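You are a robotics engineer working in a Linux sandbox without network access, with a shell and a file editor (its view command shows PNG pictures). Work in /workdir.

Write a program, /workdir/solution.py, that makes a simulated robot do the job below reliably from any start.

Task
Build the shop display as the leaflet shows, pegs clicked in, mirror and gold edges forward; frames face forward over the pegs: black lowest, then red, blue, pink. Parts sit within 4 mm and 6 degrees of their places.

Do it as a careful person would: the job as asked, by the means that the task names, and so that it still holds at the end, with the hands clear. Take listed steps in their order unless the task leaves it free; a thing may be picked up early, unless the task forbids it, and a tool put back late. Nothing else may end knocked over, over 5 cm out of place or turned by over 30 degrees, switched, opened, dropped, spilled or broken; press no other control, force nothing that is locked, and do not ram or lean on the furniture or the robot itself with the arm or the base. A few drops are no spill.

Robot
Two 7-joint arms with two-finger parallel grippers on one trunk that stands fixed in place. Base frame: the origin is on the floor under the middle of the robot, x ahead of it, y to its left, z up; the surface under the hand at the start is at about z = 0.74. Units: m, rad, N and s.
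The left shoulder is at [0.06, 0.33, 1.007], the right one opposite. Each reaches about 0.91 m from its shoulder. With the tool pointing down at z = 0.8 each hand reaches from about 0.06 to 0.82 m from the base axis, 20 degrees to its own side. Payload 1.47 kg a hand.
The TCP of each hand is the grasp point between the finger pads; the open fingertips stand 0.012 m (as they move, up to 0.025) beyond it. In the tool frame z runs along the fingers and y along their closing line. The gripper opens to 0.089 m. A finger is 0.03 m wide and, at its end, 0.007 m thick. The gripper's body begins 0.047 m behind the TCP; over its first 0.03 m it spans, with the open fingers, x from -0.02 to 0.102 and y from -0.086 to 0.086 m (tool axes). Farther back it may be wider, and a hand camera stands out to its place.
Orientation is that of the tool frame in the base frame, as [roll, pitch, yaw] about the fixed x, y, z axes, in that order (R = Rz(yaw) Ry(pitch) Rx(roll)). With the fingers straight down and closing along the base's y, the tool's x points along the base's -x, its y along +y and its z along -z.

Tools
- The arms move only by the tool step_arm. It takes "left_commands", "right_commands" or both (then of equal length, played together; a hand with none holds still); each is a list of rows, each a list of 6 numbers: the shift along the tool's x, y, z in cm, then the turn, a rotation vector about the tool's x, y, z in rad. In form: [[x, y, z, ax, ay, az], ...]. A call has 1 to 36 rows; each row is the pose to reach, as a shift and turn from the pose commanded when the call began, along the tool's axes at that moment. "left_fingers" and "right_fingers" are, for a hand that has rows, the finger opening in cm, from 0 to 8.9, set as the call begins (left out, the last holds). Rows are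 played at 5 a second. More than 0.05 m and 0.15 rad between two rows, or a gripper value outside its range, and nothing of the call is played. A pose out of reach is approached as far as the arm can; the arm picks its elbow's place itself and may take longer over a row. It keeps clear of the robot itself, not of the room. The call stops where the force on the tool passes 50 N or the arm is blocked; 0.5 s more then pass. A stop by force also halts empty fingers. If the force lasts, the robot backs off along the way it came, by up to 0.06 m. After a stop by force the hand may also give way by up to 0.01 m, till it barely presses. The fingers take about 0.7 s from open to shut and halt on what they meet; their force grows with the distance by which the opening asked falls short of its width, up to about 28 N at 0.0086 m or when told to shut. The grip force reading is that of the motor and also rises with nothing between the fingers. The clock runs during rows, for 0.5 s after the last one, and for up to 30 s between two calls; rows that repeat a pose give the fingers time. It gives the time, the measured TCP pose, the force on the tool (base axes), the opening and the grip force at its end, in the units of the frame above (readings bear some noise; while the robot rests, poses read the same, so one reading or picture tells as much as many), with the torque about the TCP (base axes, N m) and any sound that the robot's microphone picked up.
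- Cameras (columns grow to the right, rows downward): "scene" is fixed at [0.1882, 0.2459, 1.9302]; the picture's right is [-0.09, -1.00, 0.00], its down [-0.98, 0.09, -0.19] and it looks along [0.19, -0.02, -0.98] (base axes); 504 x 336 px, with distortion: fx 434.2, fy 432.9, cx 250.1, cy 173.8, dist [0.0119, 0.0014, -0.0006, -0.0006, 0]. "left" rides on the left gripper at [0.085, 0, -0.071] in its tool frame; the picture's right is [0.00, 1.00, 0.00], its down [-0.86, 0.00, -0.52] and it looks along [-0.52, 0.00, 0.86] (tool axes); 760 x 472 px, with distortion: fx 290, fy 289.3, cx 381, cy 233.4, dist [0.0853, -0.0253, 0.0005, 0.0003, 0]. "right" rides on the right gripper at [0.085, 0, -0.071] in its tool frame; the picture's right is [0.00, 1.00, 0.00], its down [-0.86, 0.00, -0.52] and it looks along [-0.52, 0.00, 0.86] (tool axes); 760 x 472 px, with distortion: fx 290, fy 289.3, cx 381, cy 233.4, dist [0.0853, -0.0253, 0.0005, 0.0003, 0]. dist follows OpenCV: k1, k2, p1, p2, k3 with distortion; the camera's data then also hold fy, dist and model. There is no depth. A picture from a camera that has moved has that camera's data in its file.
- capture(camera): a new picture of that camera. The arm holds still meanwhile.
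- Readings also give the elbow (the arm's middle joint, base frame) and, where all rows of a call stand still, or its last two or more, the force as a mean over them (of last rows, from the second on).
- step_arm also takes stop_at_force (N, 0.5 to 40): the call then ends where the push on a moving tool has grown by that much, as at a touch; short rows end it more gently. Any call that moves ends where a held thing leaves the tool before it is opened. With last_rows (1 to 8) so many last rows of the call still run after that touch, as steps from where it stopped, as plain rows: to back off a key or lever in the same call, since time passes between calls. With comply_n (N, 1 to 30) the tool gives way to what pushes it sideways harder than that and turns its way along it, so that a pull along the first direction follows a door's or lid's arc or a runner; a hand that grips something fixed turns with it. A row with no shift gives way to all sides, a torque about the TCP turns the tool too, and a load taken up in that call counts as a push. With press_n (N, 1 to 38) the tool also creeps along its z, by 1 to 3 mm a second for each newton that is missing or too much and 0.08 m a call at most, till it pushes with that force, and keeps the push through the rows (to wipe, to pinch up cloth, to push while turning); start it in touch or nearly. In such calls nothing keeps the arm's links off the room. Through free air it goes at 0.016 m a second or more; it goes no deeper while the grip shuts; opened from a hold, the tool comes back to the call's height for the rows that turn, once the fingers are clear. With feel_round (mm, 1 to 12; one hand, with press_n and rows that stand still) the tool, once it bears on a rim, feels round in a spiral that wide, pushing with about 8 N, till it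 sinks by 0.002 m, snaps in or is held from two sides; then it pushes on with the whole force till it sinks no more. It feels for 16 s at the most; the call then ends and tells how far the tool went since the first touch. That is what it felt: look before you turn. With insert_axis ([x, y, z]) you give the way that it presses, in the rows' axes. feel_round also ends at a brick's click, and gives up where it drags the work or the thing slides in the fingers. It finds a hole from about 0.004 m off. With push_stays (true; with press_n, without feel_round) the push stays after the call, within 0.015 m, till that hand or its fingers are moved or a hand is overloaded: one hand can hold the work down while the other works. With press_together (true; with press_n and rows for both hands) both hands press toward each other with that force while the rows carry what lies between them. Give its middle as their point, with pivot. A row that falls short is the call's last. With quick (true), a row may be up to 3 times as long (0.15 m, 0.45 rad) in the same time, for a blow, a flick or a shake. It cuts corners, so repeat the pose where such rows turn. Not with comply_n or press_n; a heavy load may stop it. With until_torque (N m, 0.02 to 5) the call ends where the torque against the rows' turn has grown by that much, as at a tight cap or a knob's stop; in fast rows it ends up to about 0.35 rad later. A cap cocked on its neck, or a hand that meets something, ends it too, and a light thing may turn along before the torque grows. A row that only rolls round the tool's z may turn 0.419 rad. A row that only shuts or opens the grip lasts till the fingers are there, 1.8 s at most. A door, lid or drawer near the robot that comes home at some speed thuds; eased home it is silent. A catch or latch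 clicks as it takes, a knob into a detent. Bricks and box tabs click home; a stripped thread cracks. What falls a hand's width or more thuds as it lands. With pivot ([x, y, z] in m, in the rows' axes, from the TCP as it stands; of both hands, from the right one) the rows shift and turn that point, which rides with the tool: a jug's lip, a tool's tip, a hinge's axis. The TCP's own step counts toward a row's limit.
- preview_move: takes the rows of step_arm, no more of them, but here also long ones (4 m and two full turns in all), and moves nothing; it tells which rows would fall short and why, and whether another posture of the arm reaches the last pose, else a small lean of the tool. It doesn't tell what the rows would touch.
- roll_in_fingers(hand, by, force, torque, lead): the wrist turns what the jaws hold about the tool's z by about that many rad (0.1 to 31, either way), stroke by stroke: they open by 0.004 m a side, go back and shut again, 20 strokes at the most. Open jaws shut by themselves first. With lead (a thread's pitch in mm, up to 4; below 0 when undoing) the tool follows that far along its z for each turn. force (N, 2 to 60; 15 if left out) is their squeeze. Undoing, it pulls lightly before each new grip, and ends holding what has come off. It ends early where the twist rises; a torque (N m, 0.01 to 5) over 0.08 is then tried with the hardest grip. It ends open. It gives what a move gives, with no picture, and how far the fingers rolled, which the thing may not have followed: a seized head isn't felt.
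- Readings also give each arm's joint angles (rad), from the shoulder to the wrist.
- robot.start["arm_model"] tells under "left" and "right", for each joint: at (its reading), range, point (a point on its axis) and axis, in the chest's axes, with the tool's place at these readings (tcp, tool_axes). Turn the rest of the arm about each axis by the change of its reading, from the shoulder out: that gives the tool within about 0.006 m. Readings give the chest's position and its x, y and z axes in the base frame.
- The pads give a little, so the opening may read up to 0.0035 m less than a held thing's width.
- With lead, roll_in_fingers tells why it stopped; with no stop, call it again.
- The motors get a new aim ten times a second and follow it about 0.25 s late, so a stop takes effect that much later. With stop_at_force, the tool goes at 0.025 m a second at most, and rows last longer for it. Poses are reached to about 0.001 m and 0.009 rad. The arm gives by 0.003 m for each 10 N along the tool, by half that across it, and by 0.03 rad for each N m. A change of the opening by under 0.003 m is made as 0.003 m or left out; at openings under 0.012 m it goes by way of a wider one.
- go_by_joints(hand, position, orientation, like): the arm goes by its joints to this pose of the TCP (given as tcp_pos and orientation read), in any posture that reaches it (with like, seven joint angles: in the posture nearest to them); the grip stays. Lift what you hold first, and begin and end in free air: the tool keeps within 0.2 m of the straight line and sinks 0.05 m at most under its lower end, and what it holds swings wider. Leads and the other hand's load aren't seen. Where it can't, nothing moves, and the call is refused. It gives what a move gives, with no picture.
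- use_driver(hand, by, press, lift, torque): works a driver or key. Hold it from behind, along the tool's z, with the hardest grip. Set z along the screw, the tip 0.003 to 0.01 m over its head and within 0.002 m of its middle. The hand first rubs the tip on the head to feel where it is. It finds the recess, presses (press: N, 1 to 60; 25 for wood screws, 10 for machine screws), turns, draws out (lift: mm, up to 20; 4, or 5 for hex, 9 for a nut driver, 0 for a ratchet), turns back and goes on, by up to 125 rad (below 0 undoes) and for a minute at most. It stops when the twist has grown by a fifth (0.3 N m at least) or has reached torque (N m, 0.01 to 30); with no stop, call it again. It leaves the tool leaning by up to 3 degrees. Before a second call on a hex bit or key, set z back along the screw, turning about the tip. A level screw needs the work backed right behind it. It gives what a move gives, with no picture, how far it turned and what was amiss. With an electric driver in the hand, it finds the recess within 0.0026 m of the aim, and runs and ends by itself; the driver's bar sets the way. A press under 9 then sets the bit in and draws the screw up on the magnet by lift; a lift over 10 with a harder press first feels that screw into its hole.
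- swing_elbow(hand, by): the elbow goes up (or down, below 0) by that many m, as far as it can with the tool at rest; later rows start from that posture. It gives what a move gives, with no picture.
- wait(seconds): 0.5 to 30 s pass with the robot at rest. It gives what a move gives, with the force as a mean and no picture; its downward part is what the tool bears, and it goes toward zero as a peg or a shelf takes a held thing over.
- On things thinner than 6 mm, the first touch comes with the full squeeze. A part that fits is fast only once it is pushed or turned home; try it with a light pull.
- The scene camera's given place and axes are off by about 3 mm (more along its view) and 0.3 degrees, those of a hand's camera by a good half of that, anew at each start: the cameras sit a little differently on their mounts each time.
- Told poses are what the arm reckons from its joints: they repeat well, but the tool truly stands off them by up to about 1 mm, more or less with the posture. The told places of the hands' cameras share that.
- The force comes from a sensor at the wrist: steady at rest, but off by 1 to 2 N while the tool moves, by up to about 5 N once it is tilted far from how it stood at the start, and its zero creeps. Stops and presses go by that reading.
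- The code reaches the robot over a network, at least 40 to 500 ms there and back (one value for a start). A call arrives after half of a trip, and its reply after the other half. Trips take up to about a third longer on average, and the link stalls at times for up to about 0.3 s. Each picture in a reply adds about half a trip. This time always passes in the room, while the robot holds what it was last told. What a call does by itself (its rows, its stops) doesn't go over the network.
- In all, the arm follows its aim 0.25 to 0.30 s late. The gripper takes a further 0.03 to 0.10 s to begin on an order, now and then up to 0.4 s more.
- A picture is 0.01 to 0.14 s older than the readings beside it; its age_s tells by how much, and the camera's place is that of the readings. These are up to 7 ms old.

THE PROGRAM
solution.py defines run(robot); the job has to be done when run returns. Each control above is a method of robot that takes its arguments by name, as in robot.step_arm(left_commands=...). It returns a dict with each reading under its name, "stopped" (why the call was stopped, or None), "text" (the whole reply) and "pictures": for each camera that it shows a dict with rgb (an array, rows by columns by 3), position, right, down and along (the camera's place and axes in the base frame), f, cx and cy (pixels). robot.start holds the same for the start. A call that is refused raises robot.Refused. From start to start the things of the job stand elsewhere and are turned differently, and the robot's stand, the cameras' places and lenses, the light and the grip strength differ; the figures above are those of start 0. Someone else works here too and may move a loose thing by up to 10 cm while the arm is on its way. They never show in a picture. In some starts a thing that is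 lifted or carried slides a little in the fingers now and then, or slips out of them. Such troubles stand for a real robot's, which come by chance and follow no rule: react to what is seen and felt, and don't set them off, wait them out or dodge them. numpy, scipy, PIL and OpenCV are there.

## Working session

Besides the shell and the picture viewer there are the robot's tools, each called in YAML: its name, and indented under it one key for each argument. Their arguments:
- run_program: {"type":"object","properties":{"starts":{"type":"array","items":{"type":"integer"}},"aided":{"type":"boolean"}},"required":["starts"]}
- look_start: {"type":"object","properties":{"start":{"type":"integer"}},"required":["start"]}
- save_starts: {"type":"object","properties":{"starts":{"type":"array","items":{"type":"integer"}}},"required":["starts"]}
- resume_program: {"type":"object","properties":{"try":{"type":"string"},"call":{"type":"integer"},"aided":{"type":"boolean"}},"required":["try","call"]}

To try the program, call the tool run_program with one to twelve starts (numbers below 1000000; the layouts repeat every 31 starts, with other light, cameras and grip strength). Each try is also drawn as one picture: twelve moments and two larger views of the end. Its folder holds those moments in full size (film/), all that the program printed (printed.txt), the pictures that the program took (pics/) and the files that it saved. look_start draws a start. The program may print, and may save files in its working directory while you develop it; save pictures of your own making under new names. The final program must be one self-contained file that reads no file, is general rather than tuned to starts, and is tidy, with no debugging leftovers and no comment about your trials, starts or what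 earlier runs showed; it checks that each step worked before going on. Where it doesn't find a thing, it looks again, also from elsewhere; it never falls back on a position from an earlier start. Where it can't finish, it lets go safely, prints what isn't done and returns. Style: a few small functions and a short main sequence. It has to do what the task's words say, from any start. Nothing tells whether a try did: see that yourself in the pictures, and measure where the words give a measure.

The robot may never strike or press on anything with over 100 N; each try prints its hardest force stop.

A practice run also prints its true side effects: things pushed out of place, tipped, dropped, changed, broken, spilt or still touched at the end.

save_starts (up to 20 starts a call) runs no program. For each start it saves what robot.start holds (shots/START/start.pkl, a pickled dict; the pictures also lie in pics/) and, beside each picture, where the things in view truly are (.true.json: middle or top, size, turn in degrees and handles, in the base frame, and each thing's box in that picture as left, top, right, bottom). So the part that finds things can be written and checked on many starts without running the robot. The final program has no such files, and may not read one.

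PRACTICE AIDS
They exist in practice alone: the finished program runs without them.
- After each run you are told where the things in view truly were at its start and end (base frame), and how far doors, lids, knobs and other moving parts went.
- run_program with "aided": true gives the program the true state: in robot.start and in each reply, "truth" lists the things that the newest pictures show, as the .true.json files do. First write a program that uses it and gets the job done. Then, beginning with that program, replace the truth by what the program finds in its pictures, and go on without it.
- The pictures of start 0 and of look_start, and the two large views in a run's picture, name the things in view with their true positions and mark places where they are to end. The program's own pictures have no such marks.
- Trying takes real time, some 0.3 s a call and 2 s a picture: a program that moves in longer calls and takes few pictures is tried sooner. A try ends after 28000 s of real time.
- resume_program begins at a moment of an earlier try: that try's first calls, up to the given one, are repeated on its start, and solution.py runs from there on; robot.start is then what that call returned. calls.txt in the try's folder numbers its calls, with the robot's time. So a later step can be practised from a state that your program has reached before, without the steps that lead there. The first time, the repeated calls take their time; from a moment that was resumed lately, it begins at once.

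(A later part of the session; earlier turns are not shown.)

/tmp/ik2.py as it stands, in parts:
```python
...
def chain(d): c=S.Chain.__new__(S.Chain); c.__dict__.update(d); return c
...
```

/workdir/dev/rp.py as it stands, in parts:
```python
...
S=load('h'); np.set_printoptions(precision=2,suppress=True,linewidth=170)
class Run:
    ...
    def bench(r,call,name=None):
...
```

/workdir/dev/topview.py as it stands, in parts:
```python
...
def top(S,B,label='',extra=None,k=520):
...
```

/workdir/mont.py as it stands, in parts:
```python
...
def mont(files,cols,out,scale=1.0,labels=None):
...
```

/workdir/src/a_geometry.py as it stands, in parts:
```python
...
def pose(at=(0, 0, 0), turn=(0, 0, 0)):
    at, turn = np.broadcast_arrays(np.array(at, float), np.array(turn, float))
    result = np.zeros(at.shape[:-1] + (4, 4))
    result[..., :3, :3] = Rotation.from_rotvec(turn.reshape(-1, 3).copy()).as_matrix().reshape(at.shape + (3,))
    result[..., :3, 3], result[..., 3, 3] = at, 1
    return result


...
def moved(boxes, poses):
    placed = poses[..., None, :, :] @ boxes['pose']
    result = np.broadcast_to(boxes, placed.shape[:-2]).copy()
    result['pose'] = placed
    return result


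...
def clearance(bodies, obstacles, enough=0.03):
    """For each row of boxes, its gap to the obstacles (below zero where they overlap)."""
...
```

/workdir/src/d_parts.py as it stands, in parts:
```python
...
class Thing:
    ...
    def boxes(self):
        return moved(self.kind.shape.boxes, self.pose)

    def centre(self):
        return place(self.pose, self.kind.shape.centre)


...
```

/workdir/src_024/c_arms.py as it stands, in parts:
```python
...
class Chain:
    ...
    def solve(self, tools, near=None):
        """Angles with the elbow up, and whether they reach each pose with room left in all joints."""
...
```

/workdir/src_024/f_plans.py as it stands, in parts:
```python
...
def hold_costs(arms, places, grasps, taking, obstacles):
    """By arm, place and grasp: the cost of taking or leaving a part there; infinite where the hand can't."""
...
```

```bash
cd /workdir && cat src/e_bench.py; cat dev/rp.py; ls runs | tail -20
```

```text
# ---------------------------------------------------------------- keeping track of the bench

BASES = moved(cylinder('white', 112, (0, 1100)), pose([(0.06, 0.33, 0), (0.06, -0.33, 0)])).ravel()
SEEN = 0.3  # The share of its edges from which a thing counts as seen.
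STOCK = (  # Things that are looked for together, each with its place in the group (mm).
    [(KINDS['plinth'], (0, 0, 0))],
    [(Kind('mirror rack', MIRROR_RACK), (0, 0, 0)), (KINDS['mirror'], (0, 0, 4)), (KINDS['name plate'], (0, -72, 6))],
    [(Kind('panel rack', PANEL_RACK), (0, 0, 0)), *((KINDS['side panel'], (x, 0, 4)) for x in (-24, 24))],
    [(Kind('rails', RAILS), (0, 0, 0)), *((KINDS['shelf'], (0, 78 * k - 117, 12)) for k in range(4))],
    [(Kind('leaflet', LEAFLET), (0, 0, 0))],
    [(Kind('carton', CARTON), (0, 0, 0))],
    [(Kind('dish', DISH), (0, 0, 0))])
SINGLES = ['header', *(f'{paint} frame' for paint in FRAMES), *['peg'] * 4]
IN_RACK = {'header': pose((0, 0, TABLE + 6 * MM)), 'peg': pose((0, 0, TABLE + 12 * MM))}


@functools.cache
def shape_of(*seats):
    return Shape(*(moved(seat.kind.shape.boxes, seat.at) for seat in seats))


class Bench:
    """The arms, the things as they were last seen, and the seats of the display."""

    def __init__(self, robot):
        self.arms = [Arm(robot, side) for side in ('left', 'right')]
        self.seats, self.things, self.outline, self.site = leaflet_seats(), [], None, None

    @property
    def plinth(self):
        return self.seats[0].thing

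    def other(self, arm):
        return self.arms[arm is self.arms[0]]

    def built(self):
        return [seat for seat in self.seats if seat.thing]

    def parts(self):
        return [thing for thing in self.things if len(thing.kind.grasps)]

    def loose(self, kind=None):
        """The parts that are not in the display yet, of one kind or of all; those in sight and near come first."""
        seated = [seat.thing for seat in self.seats]
        things = [thing for thing in self.parts() if thing not in seated and kind in (None, thing.kind)]
        return sorted(things, key=lambda thing: (thing.lost, thing.pose[0, 3]))

    def boxes(self, *without):
        return joined(thing.boxes() for thing in self.things if thing not in without and not thing.missing)

    def obstacles(self, arm):
        return joined([TOP, BASES, self.boxes(*(each.held for each in self.arms)), self.other(arm).boxes()])

    def sighted(self, thing):
        """The shape by which a thing is seen, and the boxes of all else. The plinth is seen with what is built on it."""
        if thing is not self.plinth:
            return thing.kind.shape, self.boxes(thing)
        firm = [seat for seat in self.built() if seat.kind.push]
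        return shape_of(*firm), self.boxes(*(seat.thing for seat in firm))

    def note(self, thing, where):
        thing.pose, thing.lost, thing.missing = where, False, False
        if thing is self.plinth:
            for seat in self.built():
                seat.thing.pose = where @ seat.at

    def enter(self, seat, thing):
        seat.thing, thing.pose, thing.lost = thing, self.plinth.pose @ seat.at, False

    def look(self, arm):
        other = self.other(arm)
        return arm.view(arm.picture(), arm.pose, [moved(gripper(other.width), other.pose)])

    def move(self, arm, goal, opening=None):
        """Takes a hand to a pose in free air. Its fingers narrow on the way, but widen only there."""
        change, path = 0 if opening is None else opening - arm.width, arm.route(goal, self.obstacles(arm))
        if path is None or not arm.follow(path, opening if change < -MM else None):
            raise NoWay(f'the {arm.side} hand found no way')
        if change > MM:
            arm.set_fingers(opening)

    def park(self, arm):
        """Takes an arm out of the way, straight up first if it finds no other way, and puts its posture right."""
        if not arm.parked():
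            try:
                self.move(arm, arm.rest())
            except NoWay:
                self.move(arm, raised(arm.aim, max(0.05, 1.05 - arm.aim[2, 3])))
                arm.straighten(self.obstacles(arm))
                self.move(arm, arm.rest())
        if arm.astray() > 0.5:
            arm.straighten(self.obstacles(arm))

    def travel(self, arm, goal, opening=None):
        """Moves a hand with the other one out of its way; if need be, from high above the goal or from its place of rest."""
        if not self.other(arm).held:
            with contextlib.suppress(NoWay):
                self.park(self.other(arm))
        if arm.astray() > 1:
            arm.straighten(self.obstacles(arm))
        with contextlib.suppress(NoWay):
            return self.move(arm, goal, opening)
        with contextlib.suppress(NoWay):
            self.move(arm, raised(goal, max(0.08, 1.08 - goal[2, 3])), opening)
            arm.straighten(self.obstacles(arm))
            return self.move(arm, goal, opening)
        self.park(arm)
        self.move(arm, goal, opening)


def overview(bench):
    """Views of the whole bench from high above it, by each empty hand; later ones are taken from other places."""
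    views, first = [], bench.outline is None
    for arm, inner, outer in zip(bench.arms[::-1], (-0.03, 0.25), (-0.28, 0.55)):
        shots = []
        for x, y, outward in () if arm.held else ((0.42, outer, 0.4), (0.66, outer, 0.65), (0.66, inner, 0.65), (0.42, inner, 0.4)):
            aside = 0 if first else RANDOM.uniform(-0.12, 0.12)
            with contextlib.suppress(NoWay):
                bench.travel(arm, pointing_down(x, y + aside, 1.1, outward), 0.089)
                shots.append((arm.picture(), arm.pose))
        if first:
            arm.calibrate([picture for picture, _ in shots])
        views += [arm.view(*shot) for shot in shots]
    return views


def levelled(shape, where, rest, level=TABLE):
    """The pose nearest to this one in which a shape rests in this way on a top at this height."""
    up, drop = where[:3, :3] @ rest[2, :3], level - TABLE + (place(rest, shape.centre) - place(where, shape.centre))[2]
    return nudged(where, shape.centre, np.r_[drop * Z, unit(np.cross(up, Z)) * math.acos(min(1, up[2]))])


def untwisted(shape, where):
    """The pose itself or, for a round thing, the pose with its y axis turned up or to the left."""
    aim = (Z if abs(where[2, 2]) < 0.9 else Y) @ where[:3, :3]
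    return where @ pose(turn=math.atan2(aim[0], aim[1]) * -Z) if shape is PEG else where


def settled(bench, thing, where):
    """The pose in which a thing lies exactly on the top below it, if it nearly does."""
    kind, where, centre = thing.kind, untwisted(thing.kind.shape, where), place(where, thing.kind.shape.centre)
    level = centre[2] - cast(centre, -Z[None], joined([TOP, bench.boxes(thing, *bench.loose())]))[0][0]
    flat = levelled(kind.shape, where, kind.resting[kind.nearest_rest(where)], max(level, TABLE))
    rise = (place(flat, kind.shape.centre) - centre)[2]
    return flat if offset(flat, where)[1] < 0.15 + 4.5 * MM / kind.shape.size and -10 * MM < rise < 5 * MM else where


def survey(bench, views):
    """Finds all things; those that don't show are marked as lost, to be looked for again."""
    bench.outline = bench_outline(views)

    def search(shape, resting, area):
        play = Play(shape.size / 20, 0.2, MM, 0.004)
        found = find(shape, views, bench.boxes(), resting[None], play, lambda points: within(area, points) > 0.005)
        return replace(found, pose=levelled(shape, found.pose, resting))

    groups = {}
    for enough in (0.6, 0.5, SEEN, -1):
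        for group in (group for group in STOCK if group[0][0].name not in groups):
            places = [pose(np.multiply(at, MM)) for _, at in group]
            shape = Shape(*(moved(kind.shape.boxes, at) for (kind, _), at in zip(group, places)))
            found = search(shape, pose(TABLE * Z), bench.outline)
            if found.share * min(1, found.matched / 40) > enough:
                things = [Thing(kind, found.pose @ at, enough < 0) for (kind, _), at in zip(group, places)]
                groups[group[0][0].name], bench.things = things[0], bench.things + things
    bench.seats[0].thing, rack = groups['plinth'], groups['mirror rack']
    for name in SINGLES:
        thing, area = Thing(KINDS[name], None), cv2.convexHull(corners(rack.boxes())[0, :, :2].astype('f4'))[:, 0]
        found = search(thing.kind.shape, thing.kind.resting[0], bench.outline)
        if name in IN_RACK:
            racked = search(thing.kind.shape, IN_RACK[name], area)
            found = racked if racked.share > SEEN and racked.worth > 0.5 * found.worth else found
        thing.pose, thing.lost = settled(bench, thing, found.pose), found.share < SEEN
        bench.things.append(thing)


def level_play(shape):
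    return Play(3 * MM, 6 * MM / shape.size, 0.25 * MM, 0.3 * MM / shape.size)


def track(bench, thing, views, far=0.006):
    """Measures a thing again near its last place. It is lost if the views should show it there and don't."""
    shape, others = bench.sighted(thing)
    starts = [settled(bench, thing, thing.pose) if thing is bench.plinth else thing.pose]
    starts += [turned_round(shape, thing.pose)] * (thing.kind.name in SINGLES)
    found = refit(shape, views, others, starts, level_play(shape), Play(far, (0.028 / shape.size) ** 2 + far, 0, 0))
    if found.share > SEEN:
        bench.note(thing, untwisted(shape, found.pose))
    elif found.expected > 8 + 100 * shape.size:
        thing.lost = True


def track_held(bench, arm, aside=None):
    """Measures how the held thing sits between the pads, where it may have slid, and gives the views.

    The other hand looks at it from aside as well if that is asked for or, unless it is declined, in doubt.
    """
    thing, views = arm.held, [bench.look(arm)]
    shape, wobble, others, expected = thing.kind.shape, thing.kind.wobble, bench.boxes(thing), arm.pose @ arm.grip
    slack = min(2.5 * MM, shape.size / 20)
    firm, free, roam = (Play(shift, turn, wobble * 0.04, wobble, arm.pose[:3, 1])
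                        for shift, turn in ((0.3 * MM, 0.002), (slack, 0.015), (7 * MM, 0.05)))
    stayed, slid = (fit(shape, views, others, expected, play) for play in (firm, free))
    found = slid if slid.share > stayed.share + 0.04 else stayed
    doubt = shape is not PEG and (found.share < 1.5 * SEEN or offset(found.pose, expected, shape.centre)[0] > 1.3 * slack)
    if aside or aside is None and doubt:
        with contextlib.suppress(Trouble):
            views.append(look_at(bench, place(expected, shape.corners), 0.15 + shape.size / 2, views))
            found = refit(shape, views, others, [expected], replace(free, turn=0.04), roam)
            bench.park(bench.other(arm))
    if found.share > SEEN:
        thing.pose, arm.grip = found.pose, inverse(arm.pose) @ found.pose
    return views


def look_at(bench, points, distance, earlier):
    """A view of these points from a side that shows them and that the earlier views were not taken from."""
    centre, count, choices = points.mean(0), 300, []
    points = RANDOM.permutation(points)[:24]
    sizes, axes = np.linalg.svd(points - centre)[1:]
    faces = unit(1 / (sizes + MM))[:, None] * axes
    leans = np.clip(RANDOM.normal(size=(count, 3)) * (0.4, 0.4, 0), -0.75, 0.75)
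    turns = pose(turn=leans) @ pose(turn=np.outer(RANDOM.uniform(0, 2 * math.pi, count), Z)) @ pointing_down(0, 0, 0)
    sights = np.outer(distance + 0.14 * RANDOM.random(count) ** 3, unit(Z - 0.15 * Y))
    for arm in (arm for arm in bench.arms if not arm.held):
        other = bench.other(arm)
        obstacles = joined([TOP, BASES, bench.boxes(), *[other.boxes()] * bool(other.held)])
        tools = pose(centre - place(turns @ arm.mount, sights[:, None])[:, 0]) @ turns
        (joints, reached), eyes = arm.chain.solve(tools), place(tools, arm.mount[:3, 3])
        reached &= (clearance(arm.bodies(joints), obstacles) > 0.029) & (tools[:, 0, 3] > 0.24)
        for tool, angles, eye, cost in zip(tools[reached], joints[reached], eyes[reached], strain(joints[reached])):
            way, far = unit(eye - centre), length(eye - centre)
            hidden = cast(eye, points - eye, obstacles)[0] < 1 - 0.025 / far
            hidden = np.mean(hidden | (cast(eye, points - eye, moved(gripper(other.width), other.pose))[0] < bool(other.held)))
            alike = sum(max(0, 0.9 - length(way - unit(view.camera[:3, 3] - centre))) for view in earlier)
            cost += 0.4 * (np.abs(angles - arm.joints).max() + 3 * arm.parked()) + 3 * far / distance
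            choices.append((cost + 6 * hidden + 5 * alike + 2 * abs(way[2] - 0.8) - 4 * length(faces @ way), arm, tool))
    for _, arm, tool in sorted(choices, key=lambda choice: choice[0])[:4]:
        with contextlib.suppress(NoWay):
            bench.travel(arm, tool)
            return bench.look(arm)
    raise Trouble('no place to look from')


def look_round(bench, points, distance, count=2):
    views = []
    for _ in range(count):
        views.append(look_at(bench, points, distance, views))
    return views


def bearers(boxes):
    """The bench and those of these boxes that are wide enough for something to lie on."""
    return joined([TOP, boxes[np.where(np.abs(boxes['pose'][:, 2, :3]) < 0.5, boxes['half'], 1).min(1) > 5 * MM]])


def tumbled(kind, tops):
    """Ways in which a dropped thing may lie on these boxes: flat, or askew against something."""
    count = 600
    askew = RANDOM.random((count, 1)) < 0.4
    poses = pose(turn=RANDOM.normal(size=(count, 3)) * 0.5 * askew) @ RANDOM.choice(np.r_[kind.resting, [np.eye(4)]], count)
    levels = np.where(RANDOM.random(count) < 0.5, TABLE, RANDOM.choice(corners(tops)[..., 2].max(1), count))
    return pose(np.outer(levels - place(poses, kind.shape.corners)[..., 2].min(1), Z)) @ poses


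def face_pairs(shape, where, pairs, views, others):
    """For each view of a flat part's face: how much that is its front, and its colours at those pairs of points that show."""
    for view in views:
        eye = view.camera[:3, 3]
        front = unit(place(where, shape.centre) - eye) @ where[:3, 1]
        points = place(where if front > 0 else turned_round(shape, where), pairs)
        pixels, free = view.project(points)[0], cast(eye, points.reshape(-1, 3) - eye, joined([others, view.robot_boxes]))[0] > 0.98
        shown = (free.reshape(-1, 2) & (sample(view.valid, pixels) > 0)).all(1)
        if abs(front) > 0.3 and shown.mean() > 0.6:
            yield front, sample(view.rgb, pixels)[shown].astype(float)


def right_way_up(kind, where, views, others):
    """The pose of a sign or that pose upside down, whichever has less print on the sign's blank patch."""
    across, up = (grid.ravel() for grid in np.meshgrid(*(np.linspace(*span, 16) * MM for span in kind.blank)))
    patch, over = np.c_[across, np.full_like(up, kind.shape.corners[:, 1].min()), up], turn_about(kind.shape.centre, math.pi * Y)
    faces = face_pairs(kind.shape, where, np.stack([patch, place(over, patch)], 1), views, others)
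    return where @ over if sum(abs(front) * colours.min(2).std(0) @ (1, -1) for front, colours in faces) > 0 else where


def glass_side(where, views, others):
    """The pose of the mirror or that pose turned round, going by whether the rim of the glass shows on the face in view."""
    rim = MIRROR.edges[MIRROR.edges['paint'] == 'glass']
    pairs, against = rim['at'][:, None] + rim['out'][:, None] * np.outer((-3 * MM, 3 * MM), (1, 0, 1)), 0
    for front, colours in face_pairs(MIRROR, where, pairs, views, others):
        contrast = length(colours[:, 0] - colours[:, 1]) / length(colours[:, 1] + 10)
        against += front * (0.055 - min(0.12, np.percentile(contrast, 30)))
    return turned_round(MIRROR, where) if against > 0.01 else where


def measure(bench, thing, guess, views):
    """The fit of a part that may lie anyhow. It is taken to lie flat on something unless the views speak against that."""
    kind, shape, others = thing.kind, thing.kind.shape, bench.boxes(thing)
    play, roam = Play(4 * MM, 8 * MM / shape.size, 6 * MM, 6 * MM / shape.size), Play(6 * MM, (0.028 / shape.size) ** 2, 3 * MM, 0.1)
    found = refit(shape, views, others, [guess, turned_round(shape, guess)], play, roam)
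    where, tops = untwisted(shape, found.pose), bearers(others)
    found.pose = raised(where, max(0, TABLE - place(where, shape.corners)[:, 2].min()))
    for level in corners(tops[clearance(tops[:, None], moved(kind.hull, where)) < 0.008])[..., 2].max(1):
        flat = levelled(shape, where, kind.resting[kind.nearest_rest(where)], level)
        if np.less(offset(flat, where, shape.centre), (0.009, 0.12 + 1.5 * roam.turn)).all():
            flat = refit(shape, views, others, [flat, turned_round(shape, flat)], level_play(shape), replace(roam, lift=0, tilt=0))
            found = replace(flat, pose=untwisted(shape, flat.pose)) if flat.worth > 0.8 * found.worth else found
    if kind.blank:
        found.pose = right_way_up(kind, found.pose, views, others)
    if shape is MIRROR:
        found.pose = glass_side(found.pose, views, others)
    return found


def search_round(bench, thing, views, radius, wrong):
    """The best fit of a lost thing so near its last place, as it stood or else tumbled, but not at the wrong places."""
    (shape, others), last = bench.sighted(thing), thing.centre()
    tops = bearers(others)
    tops = tops[clearance(tops[:, None], moved(box('grey', 0, 0, 1000), pose(last)), radius) < radius]

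    def inside(points):
        gaps = clearance(moved(box('grey', 0, 0, 0), pose(points)), tops, shape.size / 2)
        apart = length(points[:, None] - np.reshape(wrong, (-1, 3))).min(1, initial=1)
        near = (length((points - last)[:, :2]) < radius) & (within(bench.outline, points) > 0)
        return near & (apart > 0.02) & (gaps > -2 * MM) & (gaps < shape.size / 2.01)

    level, free = Play(shape.size / 20, 0.2, MM, 0.004), Play(shape.size / 20, 0.2, 0.005, 0.3)
    fits = [fit(shape, views, others, thing.pose, level), find(shape, views, others, thing.pose[None], level, inside)]
    if thing is not bench.plinth:
        landed = raised(lowered(thing), 1 - cast(np.r_[last[:2], TABLE + 1], -Z[None], tops)[0][0])
        fits += [refit(shape, views, others, [landed], free, Play(spread, 0.3, 6 * MM, 0.3)) for spread in (0.01, 0.025)]
        fits += [find(shape, views, others, tumbled(thing.kind, tops), free, inside) for _ in range(8)]
    return max(fits, key=lambda found: found.worth * inside(place(found.pose[None], shape.centre))[0])


def seek(bench, thing):
    """Looks for a lost thing round its last place, then all over the bench, and makes sure of it from nearby."""
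    (shape, others), wrong = bench.sighted(thing), []
    for radius in (0.16, 2, 0.3, 2):
        ground = np.r_[thing.centre()[:2], TABLE + 0.02] + SIGNS * (0.05, 0.05, 0)
        views = overview(bench) if radius > 1 else look_round(bench, ground, 0.2 + radius * 0.7)
        for _ in range(2):
            guess = search_round(bench, thing, views, radius, wrong)
            if guess.share < 0.6 * SEEN:
                break
            near = look_round(bench, place(guess.pose, shape.corners), 0.15 + shape.size / 2)
            found = fit(shape, near, others, guess.pose, level_play(shape)) if thing is bench.plinth else measure(bench, thing, guess.pose, near)
            if found.share > 1.2 * SEEN:
                return bench.note(thing, found.pose)
            wrong.append(place(guess.pose, shape.centre))
    thing.missing = True
    raise Trouble(f'the {thing.kind.name} is nowhere to be seen')
# replay helpers for traced runs
import sys; sys.path.insert(0,'/workdir'); sys.path.insert(0,'/workdir/dev')
from dv import *; from geo import loadpic; from mont import mont; import pickle,re,time
S=load('h'); np.set_printoptions(precision=2,suppress=True,linewidth=170)
class Run:
    def __init__(r,name):
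        r.dir='/workdir/runs/'+(name if 'start' in name else name.replace('_','_start')); r.ev=[]; f=open(r.dir+'/events.pkl','rb')
        while True:
            try: r.ev.append(pickle.load(f))
            except Exception: break
        mine=[f'{int(m[1]):03d}_{m[2]}' for m in (re.match(r'\s*\d+ #(\d+)\s+picture (\w+)',l) for l in open(r.dir+'/log.txt')) if m]
        files=sorted((p[:-4] for p in glob.glob(r.dir+'/pics/*.png') if not p.split('/')[-1].startswith('000')),key=lambda p:int(p.split('/')[-1].split('_')[0]))
        r.files=dict(zip(mine,files)); r.cache={}
    def view(r,v):
        key=(v[0],v[1].tobytes())
        if key not in r.cache: r.cache[key]=S.View(loadpic(r.files[v[0]]),*v[1:])
        return r.cache[key]
    def at(r,call,kind=None): return [e for e in r.ev if e['call']==call and e['kind']!='state' and kind in (None,e['kind'])]
    def args(r,e): return shape(e['boxes']),[r.view(v) for v in e['views']],e['others'],*[S.Play(**a) if isinstance(a,dict) else a for a in e['args']]
    def pic(r,call): return [f for k,f in r.files.items() if int(k.split('_')[0])==call][0]+'.png'
    def bench(r,call,name=None):
        e=[e for e in r.ev if e['kind']=='state' and e['call']<=call and name in (None,e['name'])][-1]; s=int(r.dir.split('start')[1])%31
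        class R: start=pickle.load(open(f'/workdir/shots/{s}/start.pkl','rb'))
        B=S.Bench(R); B.outline=e['outline']; kinds={**S.KINDS,**{k.name:k for g in S.STOCK for k,_ in g}}
        for n,p,l,f,k in e['things']:
            B.things.append(S.Thing(kinds[n],p,l,f))
            if k is not None: B.seats[k].thing=B.things[-1]
        for a,(aim,q,w,m,g) in zip(B.arms,e['arms']): a.aim=a.pose=aim; a.joints=q; a.width=w; a.mount=m; a.gain=g
        return B
_shapes={}
def shape(boxes):
    for sh in [k.shape for k in S.KINDS.values()]:
        if sh.boxes.shape==boxes.shape and (sh.boxes['paint']==boxes['paint']).all() and np.abs(sh.boxes['pose']-boxes['pose']).max()<0.002: return sh
    if boxes.tobytes() not in _shapes: _shapes[boxes.tobytes()]=S.Shape(boxes)
    return _shapes[boxes.tobytes()]
def ov(v,items,others=None,sc=2,crop=True,pad=40):
    im=overlay(S,v,items,others,sc)[::-1,::-1]
    if crop:
        px,d=v.project(np.concatenate([S.place(T,sh.corners) for sh,T in items])); px=px[d>0.02]
        if len(px):
            a=np.clip(px.min(0)-pad,0,[700,420]).astype(int)*sc; b=np.maximum(np.clip(px.max(0)+pad,0,[760,472]).astype(int)*sc,a+50); im=im[a[1]:b[1],a[0]:b[0]]
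    return im.copy()
def show(r,calls,kinds=('refit','fit','find'),W=620,cols=3,out='view/a.png',pad=30):
    ims,labels=[],[]
    for c in calls:
        c,idx=(c if isinstance(c,tuple) else (c,None))
        for k,e in enumerate(r.at(c)):
            if e['kind'] in kinds and (idx is None or k==idx):
                sh,vs,others,*_=r.args(e)
                for v in vs[:3]:
                    im=ov(v,[(sh,e['result']['pose'])],others,3,True,pad); s=min(W/im.shape[1],W*0.65/im.shape[0])
                    ims.append(cv2.resize(im,None,fx=s,fy=s,interpolation=cv2.INTER_AREA if s<1 else cv2.INTER_CUBIC)); labels.append(f"{c}.{k} {e['result']['matched']/(e['result']['expected']+4):.2f}")
    mont(ims,min(cols,len(ims)),out,labels=labels)
if __name__=='__main__':
    show(Run(sys.argv[1]),[tuple(map(int,a.split('.'))) if '.' in a else int(a) for a in sys.argv[2:]])
023_start29
023_start30
024_start0
024_start10
024_start11
024_start13
024_start14
024_start15
024_start2
024_start20
024_start3
024_start30
024_start4
024_start7
025_start1
025_start17
025_start22
025_start25
025_start6
025_start9
```

```bash
cd /workdir && export OMP_NUM_THREADS=1 && for s in 1 6 9 17 22 25; do echo "== $s"; grep -E "bring|FORCED|TROUBLE|GAVE" runs/025_start$s/log.txt | cut -c1-150 | tail -14; done; cat dev/topview.py; cat dev/trace.py | head -150
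```

```text
== 1
   374 #154    TROUBLE the mirror slipped out of the fingers
   402 #162 bring seat mirror (0 109 124)
   415 #168   TROUBLE the mirror is not where it was
   440 #176 bring seat mirror (0 109 124)
   440 #176   TROUBLE the hands can not get at the mirror
   440 #176 bring seat mirror (0 109 124)
   440 #176   TROUBLE the hands can not get at the mirror
   440 #176 bring seat mirror (0 109 124)
   440 #176   TROUBLE the hands can not get at the mirror
   440 #176 GAVE UP mirror
   440 #176 bring seat name plate (0 -116 10)
   463 #184    FORCED DROP (403 127 904) yaw 75.6 tilt 0.1
   467 #187    TROUBLE the name plate slipped out of the fingers
   494 #195 bring seat name plate (0 -116 10)
== 6
   362 #144   TROUBLE the hands can not get at the mirror
   362 #144 bring seat mirror (0 109 124)
   362 #144   TROUBLE the hands can not get at the mirror
   362 #144 GAVE UP mirror
   362 #144 bring seat name plate (0 -116 10)
   386 #153    FORCED DROP (300 202 859) yaw 89.9 tilt 0.4
   390 #156    TROUBLE the name plate slipped out of the fingers
   414 #164 bring seat name plate (0 -116 10)
   414 #164   TROUBLE the hands can not get at the name plate
   414 #164 bring seat name plate (0 -116 10)
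   414 #164   TROUBLE the hands can not get at the name plate
   414 #164 bring seat name plate (0 -116 10)
   414 #164   TROUBLE the hands can not get at the name plate
   414 #164 GAVE UP name plate
== 9
   265 #101 bring seat mirror (0 109 124)
   288 #109    FORCED DROP (595 164 930) yaw -67.7 tilt 0.0
   293 #112    TROUBLE the mirror slipped out of the fingers
   315 #120 bring seat mirror (0 109 124)
   315 #120   TROUBLE the hands can not get at the mirror
   315 #120 bring seat mirror (0 109 124)
   315 #120   TROUBLE the hands can not get at the mirror
   315 #120 bring seat mirror (0 109 124)
   315 #120   TROUBLE the hands can not get at the mirror
   315 #120 GAVE UP mirror
   315 #120 bring seat name plate (0 -116 10)
   340 #129    FORCED DROP (522 -22 826) yaw -6.3 tilt 0.1
   345 #132    TROUBLE the name plate slipped out of the fingers
   379 #140 bring seat name plate (0 -116 10)
== 17
   205 #84     TROUBLE the mirror slipped out of the fingers
   230 #92  bring seat mirror (0 109 124)
   230 #92    TROUBLE the hands can not get at the mirror
   230 #92  bring seat mirror (0 109 124)
   230 #92    TROUBLE the hands can not get at the mirror
   230 #92  bring seat mirror (0 109 124)
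   230 #92    TROUBLE the hands can not get at the mirror
   230 #92  GAVE UP mirror
   230 #92  bring seat name plate (0 -116 10)
   251 #101    FORCED DROP (467 30 878) yaw -28.9 tilt 0.2
   256 #104    TROUBLE the name plate slipped out of the fingers
   283 #112 bring seat name plate (0 -116 10)
   367 #148   TROUBLE the name plate does not sit right
   367 #148 bring seat name plate (0 -116 10)
== 22
   304 #118 bring seat mirror (0 109 124)
   304 #118   TROUBLE the hands can not get at the mirror
   304 #118 bring seat mirror (0 109 124)
   304 #118   TROUBLE the hands can not get at the mirror
   304 #118 bring seat mirror (0 109 124)
   304 #118   TROUBLE the hands can not get at the mirror
   304 #118 GAVE UP mirror
   304 #118 bring seat name plate (0 -116 10)
   304 #118    TROUBLE there is no way to put the mirror aside
   304 #118 bring seat name plate (0 -116 10)
   304 #118    TROUBLE there is no way to put the mirror aside
   304 #118 bring seat name plate (0 -116 10)
   304 #118    TROUBLE there is no way to put the mirror aside
   304 #118 GAVE UP name plate
== 25
   408 #159 bring seat header (0 109 224)
   429 #167    FORCED DROP (674 249 1020) yaw -91.6 tilt 0.8
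   433 #170    TROUBLE the header slipped out of the fingers
   455 #178 bring seat header (0 109 224)
   455 #178   TROUBLE the hands can not get at the header
   455 #178 bring seat header (0 109 224)
   455 #178   TROUBLE the hands can not get at the header
   455 #178 bring seat header (0 109 224)
   455 #178   TROUBLE the hands can not get at the header
   455 #178 GAVE UP header
   455 #178 bring seat name plate (0 -116 10)
   474 #185    FORCED DROP (495 223 856) yaw -72.1 tilt 2.6
   478 #188    TROUBLE the name plate slipped out of the fingers
   511 #196 bring seat name plate (0 -116 10)
import numpy as np, cv2
COL=dict(wood=(90,160,210),navy=(110,50,30),white=(235,235,235),gold=(0,200,255),grey=(150,150,150),teal=(170,170,0),red=(30,30,220),black=(0,0,0),blue=(255,80,0),pink=(200,160,255),purple=(160,40,130),card=(60,130,190),shade=(40,40,40),glass=(90,90,90),table=(0,0,0))
def top(S,B,label='',extra=None,k=520):
    im=np.full((int(0.85*k),int(1.25*k),3),60,np.uint8)
    px=lambda p:np.rint(np.c_[(0.8-p[:,1])*k,(1.02-p[:,0])*k]).astype(np.int32)
    cv2.fillConvexPoly(im,px(B.outline),(120,160,90))
    for y,in ((0.33,),(-0.33,)): cv2.circle(im,tuple(map(int,px(np.array([[0.06,y]]))[0])),int(0.72*k),(100,130,80),1)
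    bx=B.boxes() if extra is None else S.joined([B.boxes(),extra])
    C=S.corners(bx)
    for i in np.argsort(C[...,2].max(1)): cv2.fillConvexPoly(im,cv2.convexHull(px(C[i])),COL[str(bx['paint'][i])])
    cv2.putText(im,str(label),(4,20),0,0.7,(0,255,255),2)
    return im


# ================================================================ DEV TRACE (not part of the final program)
import pickle, time, traceback
_T = dict(call=0, clock=0.0, depth=0, truth=[], vis=0, cpu=time.process_time())
_LOG, _EV = open('log.txt', 'w', buffering=1), open('events.pkl', 'wb')
def _f(v, k=1000, d=1): return '(' + ' '.join(f'{x * k:.{d}f}' for x in np.ravel(v)) + ')'
def _log(s): _LOG.write(f"{_T['clock']:6.0f} #{_T['call']:<4d}" + ' ' * _T['depth'] + s + '\n')
_NAMES = {'plinth': 'plinth', 'side panel': 'side panel', 'shelf': 'shelf', 'peg': 'peg', 'mirror': 'mirror panel', 'header': 'header', 'name plate': 'name plate'}
def _truth(thing):
    key = 'frame' if 'frame' in thing.kind.name else _NAMES.get(thing.kind.name)
    c = [t for t in _T['truth'] if key and key in t.get('name', '') and 'centre' in t]
    if not c or thing.pose is None: return ''
    mine = place(thing.pose, np.array([0, 2.5, 23.3]) * MM) if key == 'frame' else thing.centre()
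    t = min(c, key=lambda t: length(mine - t['centre']))
    return f" | est-true {_f(mine - t['centre'])} yaw {t.get('yaw')} tilt {t.get('tilt')}"
def _where(T):
    return f"{_f(T[:3, 3], d=0)} yaw {math.degrees(math.atan2(T[1, 0], T[0, 0])):.1f} tilt {math.degrees(math.acos(np.clip(T[2, 2], -1, 1))):.1f}"
def _show(a):
    if isinstance(a, Thing): return a.kind.name + '@' + ('?' if a.pose is None else _f(a.centre(), d=0))
    if isinstance(a, Seat): return f'seat {a.kind.name} {_f(a.at[:3, 3], d=0)}'
    if isinstance(a, Arm): return a.side
    if isinstance(a, Kind): return a.name
    if isinstance(a, Hold): return f"{a.arm.side} grasp at{_f(a.grasp['at'], d=0)} z{_f(a.grasp['entry'][:3, 2], 1, 2)} x{_f(a.grasp['entry'][:3, 0], 1, 2)} w{a.grasp['width'] * 1000:.0f}" + ' lean' * bool(np.abs(a.grasp['entry'] - a.grasp['tool']).max() > 1e-6)
    if isinstance(a, Plan): return f'plan {a.cost:.1f} ' + ' > '.join(_show(h) for h in (a.first, a.second) if h) + ('' if a.spot is None else ' spot ' + _where(a.spot))
    if isinstance(a, np.ndarray) and a.shape == (4, 4): return _where(a)
    if isinstance(a, (float, int, bool, np.bool_)): return f'{a:.3g}'
    return ''
def _state(bench): return [(t.kind.name, t.pose, t.lost, t.fallen, next((k for k, s in enumerate(bench.seats) if s.thing is t), None)) for t in bench.things]
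def _wrap(name, owner=None):
    f = getattr(owner, name) if owner else globals()[name]
    def g(*a, **k):
        _log(name + ' ' + ' '.join(filter(None, map(_show, a)))); _T['depth'] += 1; t0 = time.process_time()
        if name in ('bring', 'prepare', 'seek', 'inspect'):
            b = a[0]; pickle.dump(dict(kind='state', name=name, call=_T['call'], things=_state(b), outline=b.outline, arms=[(x.aim, x.joints, x.width, x.mount, x.gain) for x in b.arms]), _EV)
        try:
            r = f(*a, **k)
            extra = ''
            if name == 'track': extra = _where(a[1].pose) + _truth(a[1])
            if name == 'track_held': extra = _where(a[1].held.pose) + _truth(a[1].held)
            if name == 'sits_right': extra = _where(a[2].pose) + _truth(a[2])
            if name in ('measure', 'search_round'): extra = f'{r.share:.2f} ' + _where(r.pose) + _truth(Thing(a[1].kind, r.pose))
            if name == 'survey':
                for t in a[0].things: _log(f'  {t.kind.name} {_where(t.pose)} {"LOST" * bool(t.lost)}')
            if name in ('best_plan', 'choose_site', 'plan_aside'): extra = f'cpu {time.process_time() - t0:.1f}'
            if _show(r) or extra: _log('= ' + _show(r) + ' ' + extra)
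            return r
        except Trouble as e:
            if not getattr(e, 'told', 0): _log('TROUBLE ' + str(e)); e.told = 1
            raise
        finally: _T['depth'] -= 1
    setattr(owner, name, g) if owner else globals().__setitem__(name, g)
for _n in _WRAP.split():
    if _n in globals(): _wrap(_n)
_wrap('straighten', Arm); _wrap('move', Bench); _wrap('feel_round', Arm); _wrap('bear', Arm); _wrap('park', Bench)
_misfit = misfit
def misfit(thing, where):
    r = _misfit(thing, where); k = offset(thing.pose, where @ thing.kind.twins, thing.kind.shape.centre)[1].argmin(); d = inverse(where) @ thing.pose @ inverse(thing.kind.twins[k])
    _log(f'misfit {r:.2f} {_f(place(d, thing.kind.shape.centre) - thing.kind.shape.centre)} {_f(turn_of(d), 57.3)}'); return r
_vinit = View.__init__
def _view(self, picture, *a): _vinit(self, picture, *a); self.file = picture.get('file')
View.__init__ = _view
_shape_of, _SHAPES = shape_of, {}
def shape_of(*seats):
    r = _shape_of(*seats); _SHAPES[id(r)] = [next(k for k, s in enumerate(leaflet_seats()) if s.kind is seat.kind and np.allclose(s.at, seat.at)) for seat in seats]; return r
def _names(shape): return _SHAPES.get(id(shape)) or next((k.name for k in KINDS.values() if k.shape is shape), '')
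def _vision(name):
    f = globals()[name]
    def g(shape, views, others, *a, **k):
        _T['vis'] += 1; t0 = time.process_time()
        try: r = f(shape, views, others, *a, **k)
        finally: _T['vis'] -= 1
        if not _T['vis']:
            s = a[0] if name == 'fit' else a[0][0]
            _log(f'{name} share {r.share:.2f} of {r.expected}' + ('' if name == 'find' else f' moved {_f(place(r.pose, shape.centre) - place(s, shape.centre))} {_f(turn_of(r.pose @ inverse(s)), 57.3)}') + f' cpu {time.process_time() - t0:.1f}')
            pickle.dump(dict(kind=name, call=_T['call'], names=_names(shape), boxes=shape.boxes, views=[(v.file, v.camera, v.robot_boxes, v.gain) for v in views], others=others,
                             args=[vars(x) if isinstance(x, Play) else None if callable(x) else x for x in a], result=vars(r), truth=_T['truth']), _EV); _EV.flush()
        return r
    globals()[name] = g
for _n in ('fit', 'refit', 'find'): _vision(_n)
class _Enough(BaseException): pass
class _Skip(Exception): pass
_fill, _attempt = fill, attempt
def attempt(step, bench, *a):
    if _T.get('seat', 0) >= 3 and step is bring: raise _Skip
    if _T.get('all', 0) >= 9: raise _Enough
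    def counted(*a):
        try: step(*a)
        except Trouble as e:
            if not any(w in str(e) for w in ('not where it was', 'slipped', 'no room')): _T['seat'] = _T.get('seat', 0) + 1; _T['all'] = _T.get('all', 0) + 1
            raise
    _attempt(counted, bench, *a)
def fill(bench, seat):
    _T['seat'] = 0; _T['index'] = bench.seats.index(seat)
    if _ONLY and _T['index'] not in _ONLY: return
    if all(s.thing or s.kind.shape is PEG for s in seat.on) and not (seat.kind.shape is PEG and _T.get('nopeg')):
        try: _fill(bench, seat)
        except (Trouble, _Skip) as e: print('GAVE UP', seat.kind.name); _log('GAVE UP ' + seat.kind.name); _T['nopeg'] = _T.get('nopeg') or seat.kind.shape is PEG
    _T['seat'] = 0
_follow, _DICE = Arm.follow, np.random.default_rng()
def _dropping(arm, path, opening):
    if arm.held and _T.get('index') in _DROPS and len(path) > 7 and arm.held.kind is leaflet_seats()[_T['index']].kind:
        _DROPS.remove(_T['index']); _follow(arm, path[:max(2, int(len(path) * _DICE.uniform(0.1, 0.95)))], opening)
        _log('FORCED DROP ' + _where(arm.held.pose)); thing, arm.held = arm.held, None; arm.set_fingers(arm.width + 0.02); arm.robot.wait(seconds=1)
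        thing.fallen, thing.lost, thing.pose = True, True, lowered(thing); arm.set_fingers(0.03)
        raise Trouble(f'the {thing.kind.name} slipped out of the fingers')
    return _follow(arm, path, opening)
Arm.follow = _dropping
_inspect = inspect
def inspect(bench):
    if all(s.thing for s in bench.seats): _inspect(bench)
class _Robot:
    def __init__(self, robot): self._r = robot
    def __getattr__(self, name):
        f = getattr(self._r, name)
        if name in ('start', 'Refused'): return f
        def g(**k):
            if _T['clock'] > _LIMIT: raise _Enough
            r = f(**k); _T['call'] += 1; _T['clock'] = r.get('clock', _T['clock'])
            if name == 'capture':
                r['pictures'][k['camera']]['file'] = f"{_T['call']:03d}_{k['camera']}"; _T['truth'] = r.get('truth') or []; _log('picture ' + k['camera'])
            else:
                s = k.get('hand') or ('left' if 'left_commands' in k else 'right')
                opt = ' '.join(f'{a.split("_")[-1] if "fing" in a else a}={np.round(b, 1)}' for a, b in k.items() if 'commands' not in a and a not in ('insert_axis', 'hand', 'position', 'orientation', 'like'))
                heard = ' '.join(l for l in r['text'].split('\n') if "reach" in l or l.split(":")[0] not in r or l.startswith('stopped') and r['stopped'])
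                _log(f"{name[:4]} {s[0]} n={len(k.get(s + '_commands', ()))} {opt} -> {_f(r[s + '_tcp_pos'])} F{_f(r[s + '_force'], 1)}{' M' + _f(r[s + '_moment'], 1, 2) if r['stopped'] else ''}{' SNAP' * ('snap' in r['text'])} w{r[s + '_gripper_width'] * 1000:.1f} {heard[:230]}" + (' q' + _f(r[s + '_joint angles'], 1, 2) if len(k.get(s + '_commands', ())) > 6 and 'stop_at_force' not in k else ''))
            return r
        return g
_run = run
def run(robot):
    try: _run(_Robot(robot))
    except _Enough: print('time limit')
    except Exception: _log(traceback.format_exc()); print(traceback.format_exc()[-400:])
    print(f"clock {_T['clock']:.0f} calls {_T['call']} cpu {time.process_time() - _T['cpu']:.0f}")
```

```bash
cd /workdir && export OMP_NUM_THREADS=1 && cat > dev/why.py <<'EOF'
from rp import *
from topview import top
def why(B,t,grasps=None):
    g=t.kind.grasps if grasps is None else grasps; obst=B.boxes(t)
    tools=t.pose@g['entry']; hands=S.moved(g['taking'],t.pose)
    lowest=(hands['pose'][...,2,3]-(np.abs(hands['pose'][...,2,:3])*hands['half']).sum(-1)).min(1)
    ok1=lowest>S.TABLE+0.0005; gap=S.clearance(hands,obst,0.006); ok2=ok1&(gap>0.0005)
    r=[a.chain.solve(tools)[1] for a in B.arms]
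    c=S.hold_costs(B.arms,t.pose[None],g,True,obst)[:,0]
    print(t.kind.name,'c',t.centre()*1000,'axes x',t.pose[:3,0],'y',t.pose[:3,1],'z',t.pose[:3,2])
    print('  n',len(g),'above table',ok1.sum(),'clear',ok2.sum(),'reach',[(x&ok2).sum() for x in r],'final',np.isfinite(c).sum(1),'min',c.min(1))
    return c
CASES=[('025_1',176,'mirror'),('025_6',144,'mirror'),('025_9',120,'mirror'),('025_17',92,'mirror'),('025_22',118,'mirror'),('025_25',178,'header'),('025_6',164,'name plate')]
def case(n,c,k):
    B=Run(n).bench(c,'bring'); return B,[t for t in B.things if t.kind.name==k][0]
if __name__=='__main__':
    ims=[]
    for n,c,k in CASES:
        B,t=case(n,c,k); print(n,end=' '); why(B,t); ims.append(top(S,B,n+k))
    mont(ims,3,'view/a.png')
EOF
cd dev && python why.py
```

```text
025_1 mirror c [565.32   4.56 791.56] axes x [ 0.99 -0.08 -0.08] y [-0.01  0.67 -0.74] z [0.11 0.73 0.67]
  n 50 above table 36 clear 4 reach [np.int64(1), np.int64(0)] final [0 0] min [inf inf]
025_6 mirror c [704.21  41.03 744.27] axes x [-0.95  0.32  0.  ] y [ 0.    0.01 -1.  ] z [-0.32 -0.95 -0.01]
  n 50 above table 0 clear 0 reach [np.int64(0), np.int64(0)] final [0 0] min [inf inf]
025_9 mirror c [687.5  240.97 756.26] axes x [ 0.86  0.5  -0.12] y [-0.13  0.   -0.99] z [-0.49  0.87  0.07]
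  n 50 above table 0 clear 0 reach [np.int64(0), np.int64(0)] final [0 0] min [inf inf]
025_17 mirror c [609.87 174.06 758.78] axes x [ 0.69  0.71 -0.11] y [-0.16  0.   -0.99] z [-0.7   0.7   0.12]
  n 50 above table 0 clear 0 reach [np.int64(0), np.int64(0)] final [0 0] min [inf inf]
025_22 mirror c [522.52 -35.98 774.74] axes x [0.98 0.17 0.03] y [-0.07  0.23  0.97] z [ 0.16 -0.96  0.23]
  n 50 above table 0 clear 0 reach [np.int64(0), np.int64(0)] final [0 0] min [inf inf]
025_25 header c [805.97 257.84 746.03] axes x [-0.36  0.93  0.  ] y [-0.  0. -1.] z [-0.93 -0.36  0.  ]
  n 208 above table 24 clear 20 reach [np.int64(3), np.int64(0)] final [0 0] min [inf inf]
025_6 name plate c [252.65 189.21 742.05] axes x [-0.16  0.99 -0.  ] y [-0. -0. -1.] z [-0.99 -0.16  0.  ]
  n 154 above table 24 clear 0 reach [np.int64(0), np.int64(0)] final [0 0] min [inf inf]
```

```bash
cd /workdir && export OMP_NUM_THREADS=1 && cat dev/off.py sub.py dev/build.sh; grep -n "mirror" -A12 runs/025_start25/log.txt | grep -E "pick|take_hold|plan|n=5|measure|= 0" | head -20; grep -n "def load" -A14 dev/dv.py
```

```text
# offline planner test with perfect perception
import sys; sys.path.insert(0,'/workdir')
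from dv import *; from truth import things; import time,pickle
S=load('h'); np.set_printoptions(precision=2,suppress=True,linewidth=170)
def scene(s):
    class R: start=pickle.load(open(f'/workdir/shots/{s}/start.pkl','rb'))
    B=S.Bench(R); B.outline,L=pickle.load(open(f'/workdir/view/sv{s}.pkl','rb'))
    kinds={**S.KINDS,**{k.name:k for g in S.STOCK for k,_ in g}}
    B.things=[S.Thing(kinds[n],p,l) for n,p,l in L]; B.seats[0].thing=next(t for t in B.things if t.kind.name=='plinth')
    TT=[true_pose(S,t) for t in things(s)]
    for t in B.things:
        if t.lost:
            key=[k for k in('header','frame','peg') if k in t.kind.name]
            for kk,_,T in TT:
                if [kk]==key and min(np.linalg.norm(o.centre()-S.place(T,t.kind.shape.centre)) for o in B.things if not o.lost and key[0] in o.kind.name or o is B.things[0])>0.016:
                    t.pose=S.settled(B,t,T); t.lost=False; break
    for a in B.arms: a.aim=a.pose=a.rest(); a.joints=a.chain.solve(a.aim[None])[0][0]
    return B
def desc(t,p):
    g=p.first.grasp; z=(t.pose@g['entry'])[2,2]
    return f"{p.first.arm.side[0]}{'~' if abs(g['entry']-g['tool']).max()>1e-6 else ''}{np.degrees(np.arccos(np.clip(-z,-1,1))):.0f}"+('A' if p.spot is not None else 'H' if p.second else '')+f":{p.cost:.0f}"
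if __name__=='__main__':
  for s in map(int,sys.argv[1:]):
    B=scene(s); line=f'{s:2d}'; t0=time.time()
    for seat in B.seats[1:]:
        C=sorted([t for t in B.loose() if t.kind is seat.kind],key=lambda t:(t.lost,t.pose[0,3])); out=''
        st=S.Seating(B,seat,B.boxes(*C)); t=C[0]
        for k in range(3):
            for t in C:
                p=S.Plan() if t.lost else S.best_plan(B,t,st)
                if p.first: break
            else:
                t=C[0]; free=np.isfinite(S.pick_costs(B,t,S.box('grey',1,1,1))).any()
                out+='?' if t.lost else 'SEAT!' if np.isinf(st.costs).all() else 'PLAN!' if np.isfinite(S.pick_costs(B,t,B.boxes(t))).any() else 'BLOCK!' if free else 'FAR!'; break
            out+=desc(t,p)+'>'*(p.spot is not None)
            if p.spot is None: break
            t.pose=p.spot; C=[t]
        seat.thing=t; t.lost=False; B.note(B.plinth,B.plinth.pose); line+=f' {seat.kind.name[:2].upper()} {out}'
    print(line,f'{time.time()-t0:.0f}s',flush=True)
def sub(f,a,b):
    f='/workdir/src/'+f if '/' not in f else f
    s=open(f).read(); assert s.count(a)==1,(f,s.count(a),a); open(f,'w').write(s.replace(a,b))
def between(f,a,b,new):
    f='/workdir/src/'+f if '/' not in f else f
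    s=open(f).read(); assert s.count(a)==1,(f,s.count(a),a); i=s.index(a); j=s.index(b,i+1) if b else len(s); open(f,'w').write(s[:i]+new+s[j:])
#!/bin/bash
# build.sh [limit]  -> dev build ; build.sh final -> final build
cd /workdir
if [ "$1" = final ]; then cat src/*.py > solution.py; else
{ cat src/*.py; echo; echo "_LIMIT, _ONLY, _DROPS = ${1:-2500}, [$2], [$3]"; echo "_WRAP = '$(cat dev/wrap.txt)'"; cat dev/trace.py; } > solution.py; fi
python -m py_compile solution.py && wc -l solution.py
415:   213 #90   best_plan mirror@(571 110 800)
416-   213 #90    = plan 0.0 left grasp at(0 0 88) z(0.00 0.00 -1.00) x(1.00 0.00 0.00) w4 cpu 0.1
417:   213 #90   take_hold mirror@(571 110 800) left grasp at(0 0 88) z(0.00 0.00 -1.00) x(1.00 0.00 0.00) w4
479:   266 #109  measure mirror@(582 106 796) (572 107 759) yaw -1.5 tilt 71.3
483:   266 #109  best_plan mirror@(571 55 776)
484-   266 #109   = plan 12.2 right grasp at(40 0 88) z(-0.37 0.00 -0.93) x(-0.93 0.00 0.37) w4 > left grasp at(-40 0 88) z(0.71 0.00 -0.71) x(-0.71 0.00 -0.71) w4 cpu 0.6
485:   266 #109  take_hold mirror@(571 55 776) right grasp at(40 0 88) z(-0.37 0.00 -0.93) x(-0.93 0.00 0.37) w4
510-   288 #117  hand_over plan 12.2 right grasp at(40 0 88) z(-0.37 0.00 -0.93) x(-0.93 0.00 0.37) w4 > left grasp at(-40 0 88) z(0.71 0.00 -0.71) x(-0.71 0.00 -0.71) w4
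534-   315 #128    step r n=5  -> (595.8 -282.3 929.6) F(-1.7 0.8 0.6) w10.9 
576-   364 #141     step l n=5 press_n=12 feel_round=3 -> (674.4 298.2 974.6) F(-1.6 0.9 7.6) w3.9 
580-   366 #143    = 0 
647-   399 #156    step l n=5  -> (671.7 303.2 1014.2) F(0.2 0.0 -0.1) w10.9 
667-   408 #159  best_plan header@(779 171 760)
668-   408 #159   = plan 7.9 left grasp at(0 0 28) z(0.00 -0.71 -0.71) x(-1.00 -0.00 -0.00) w12 lean cpu 0.1
669-   408 #159  take_hold header@(779 171 760) left grasp at(0 0 28) z(0.00 -0.71 -0.71) x(-1.00 -0.00 -0.00) w12 leangrep: dev/dv.py: No such file or directory
```

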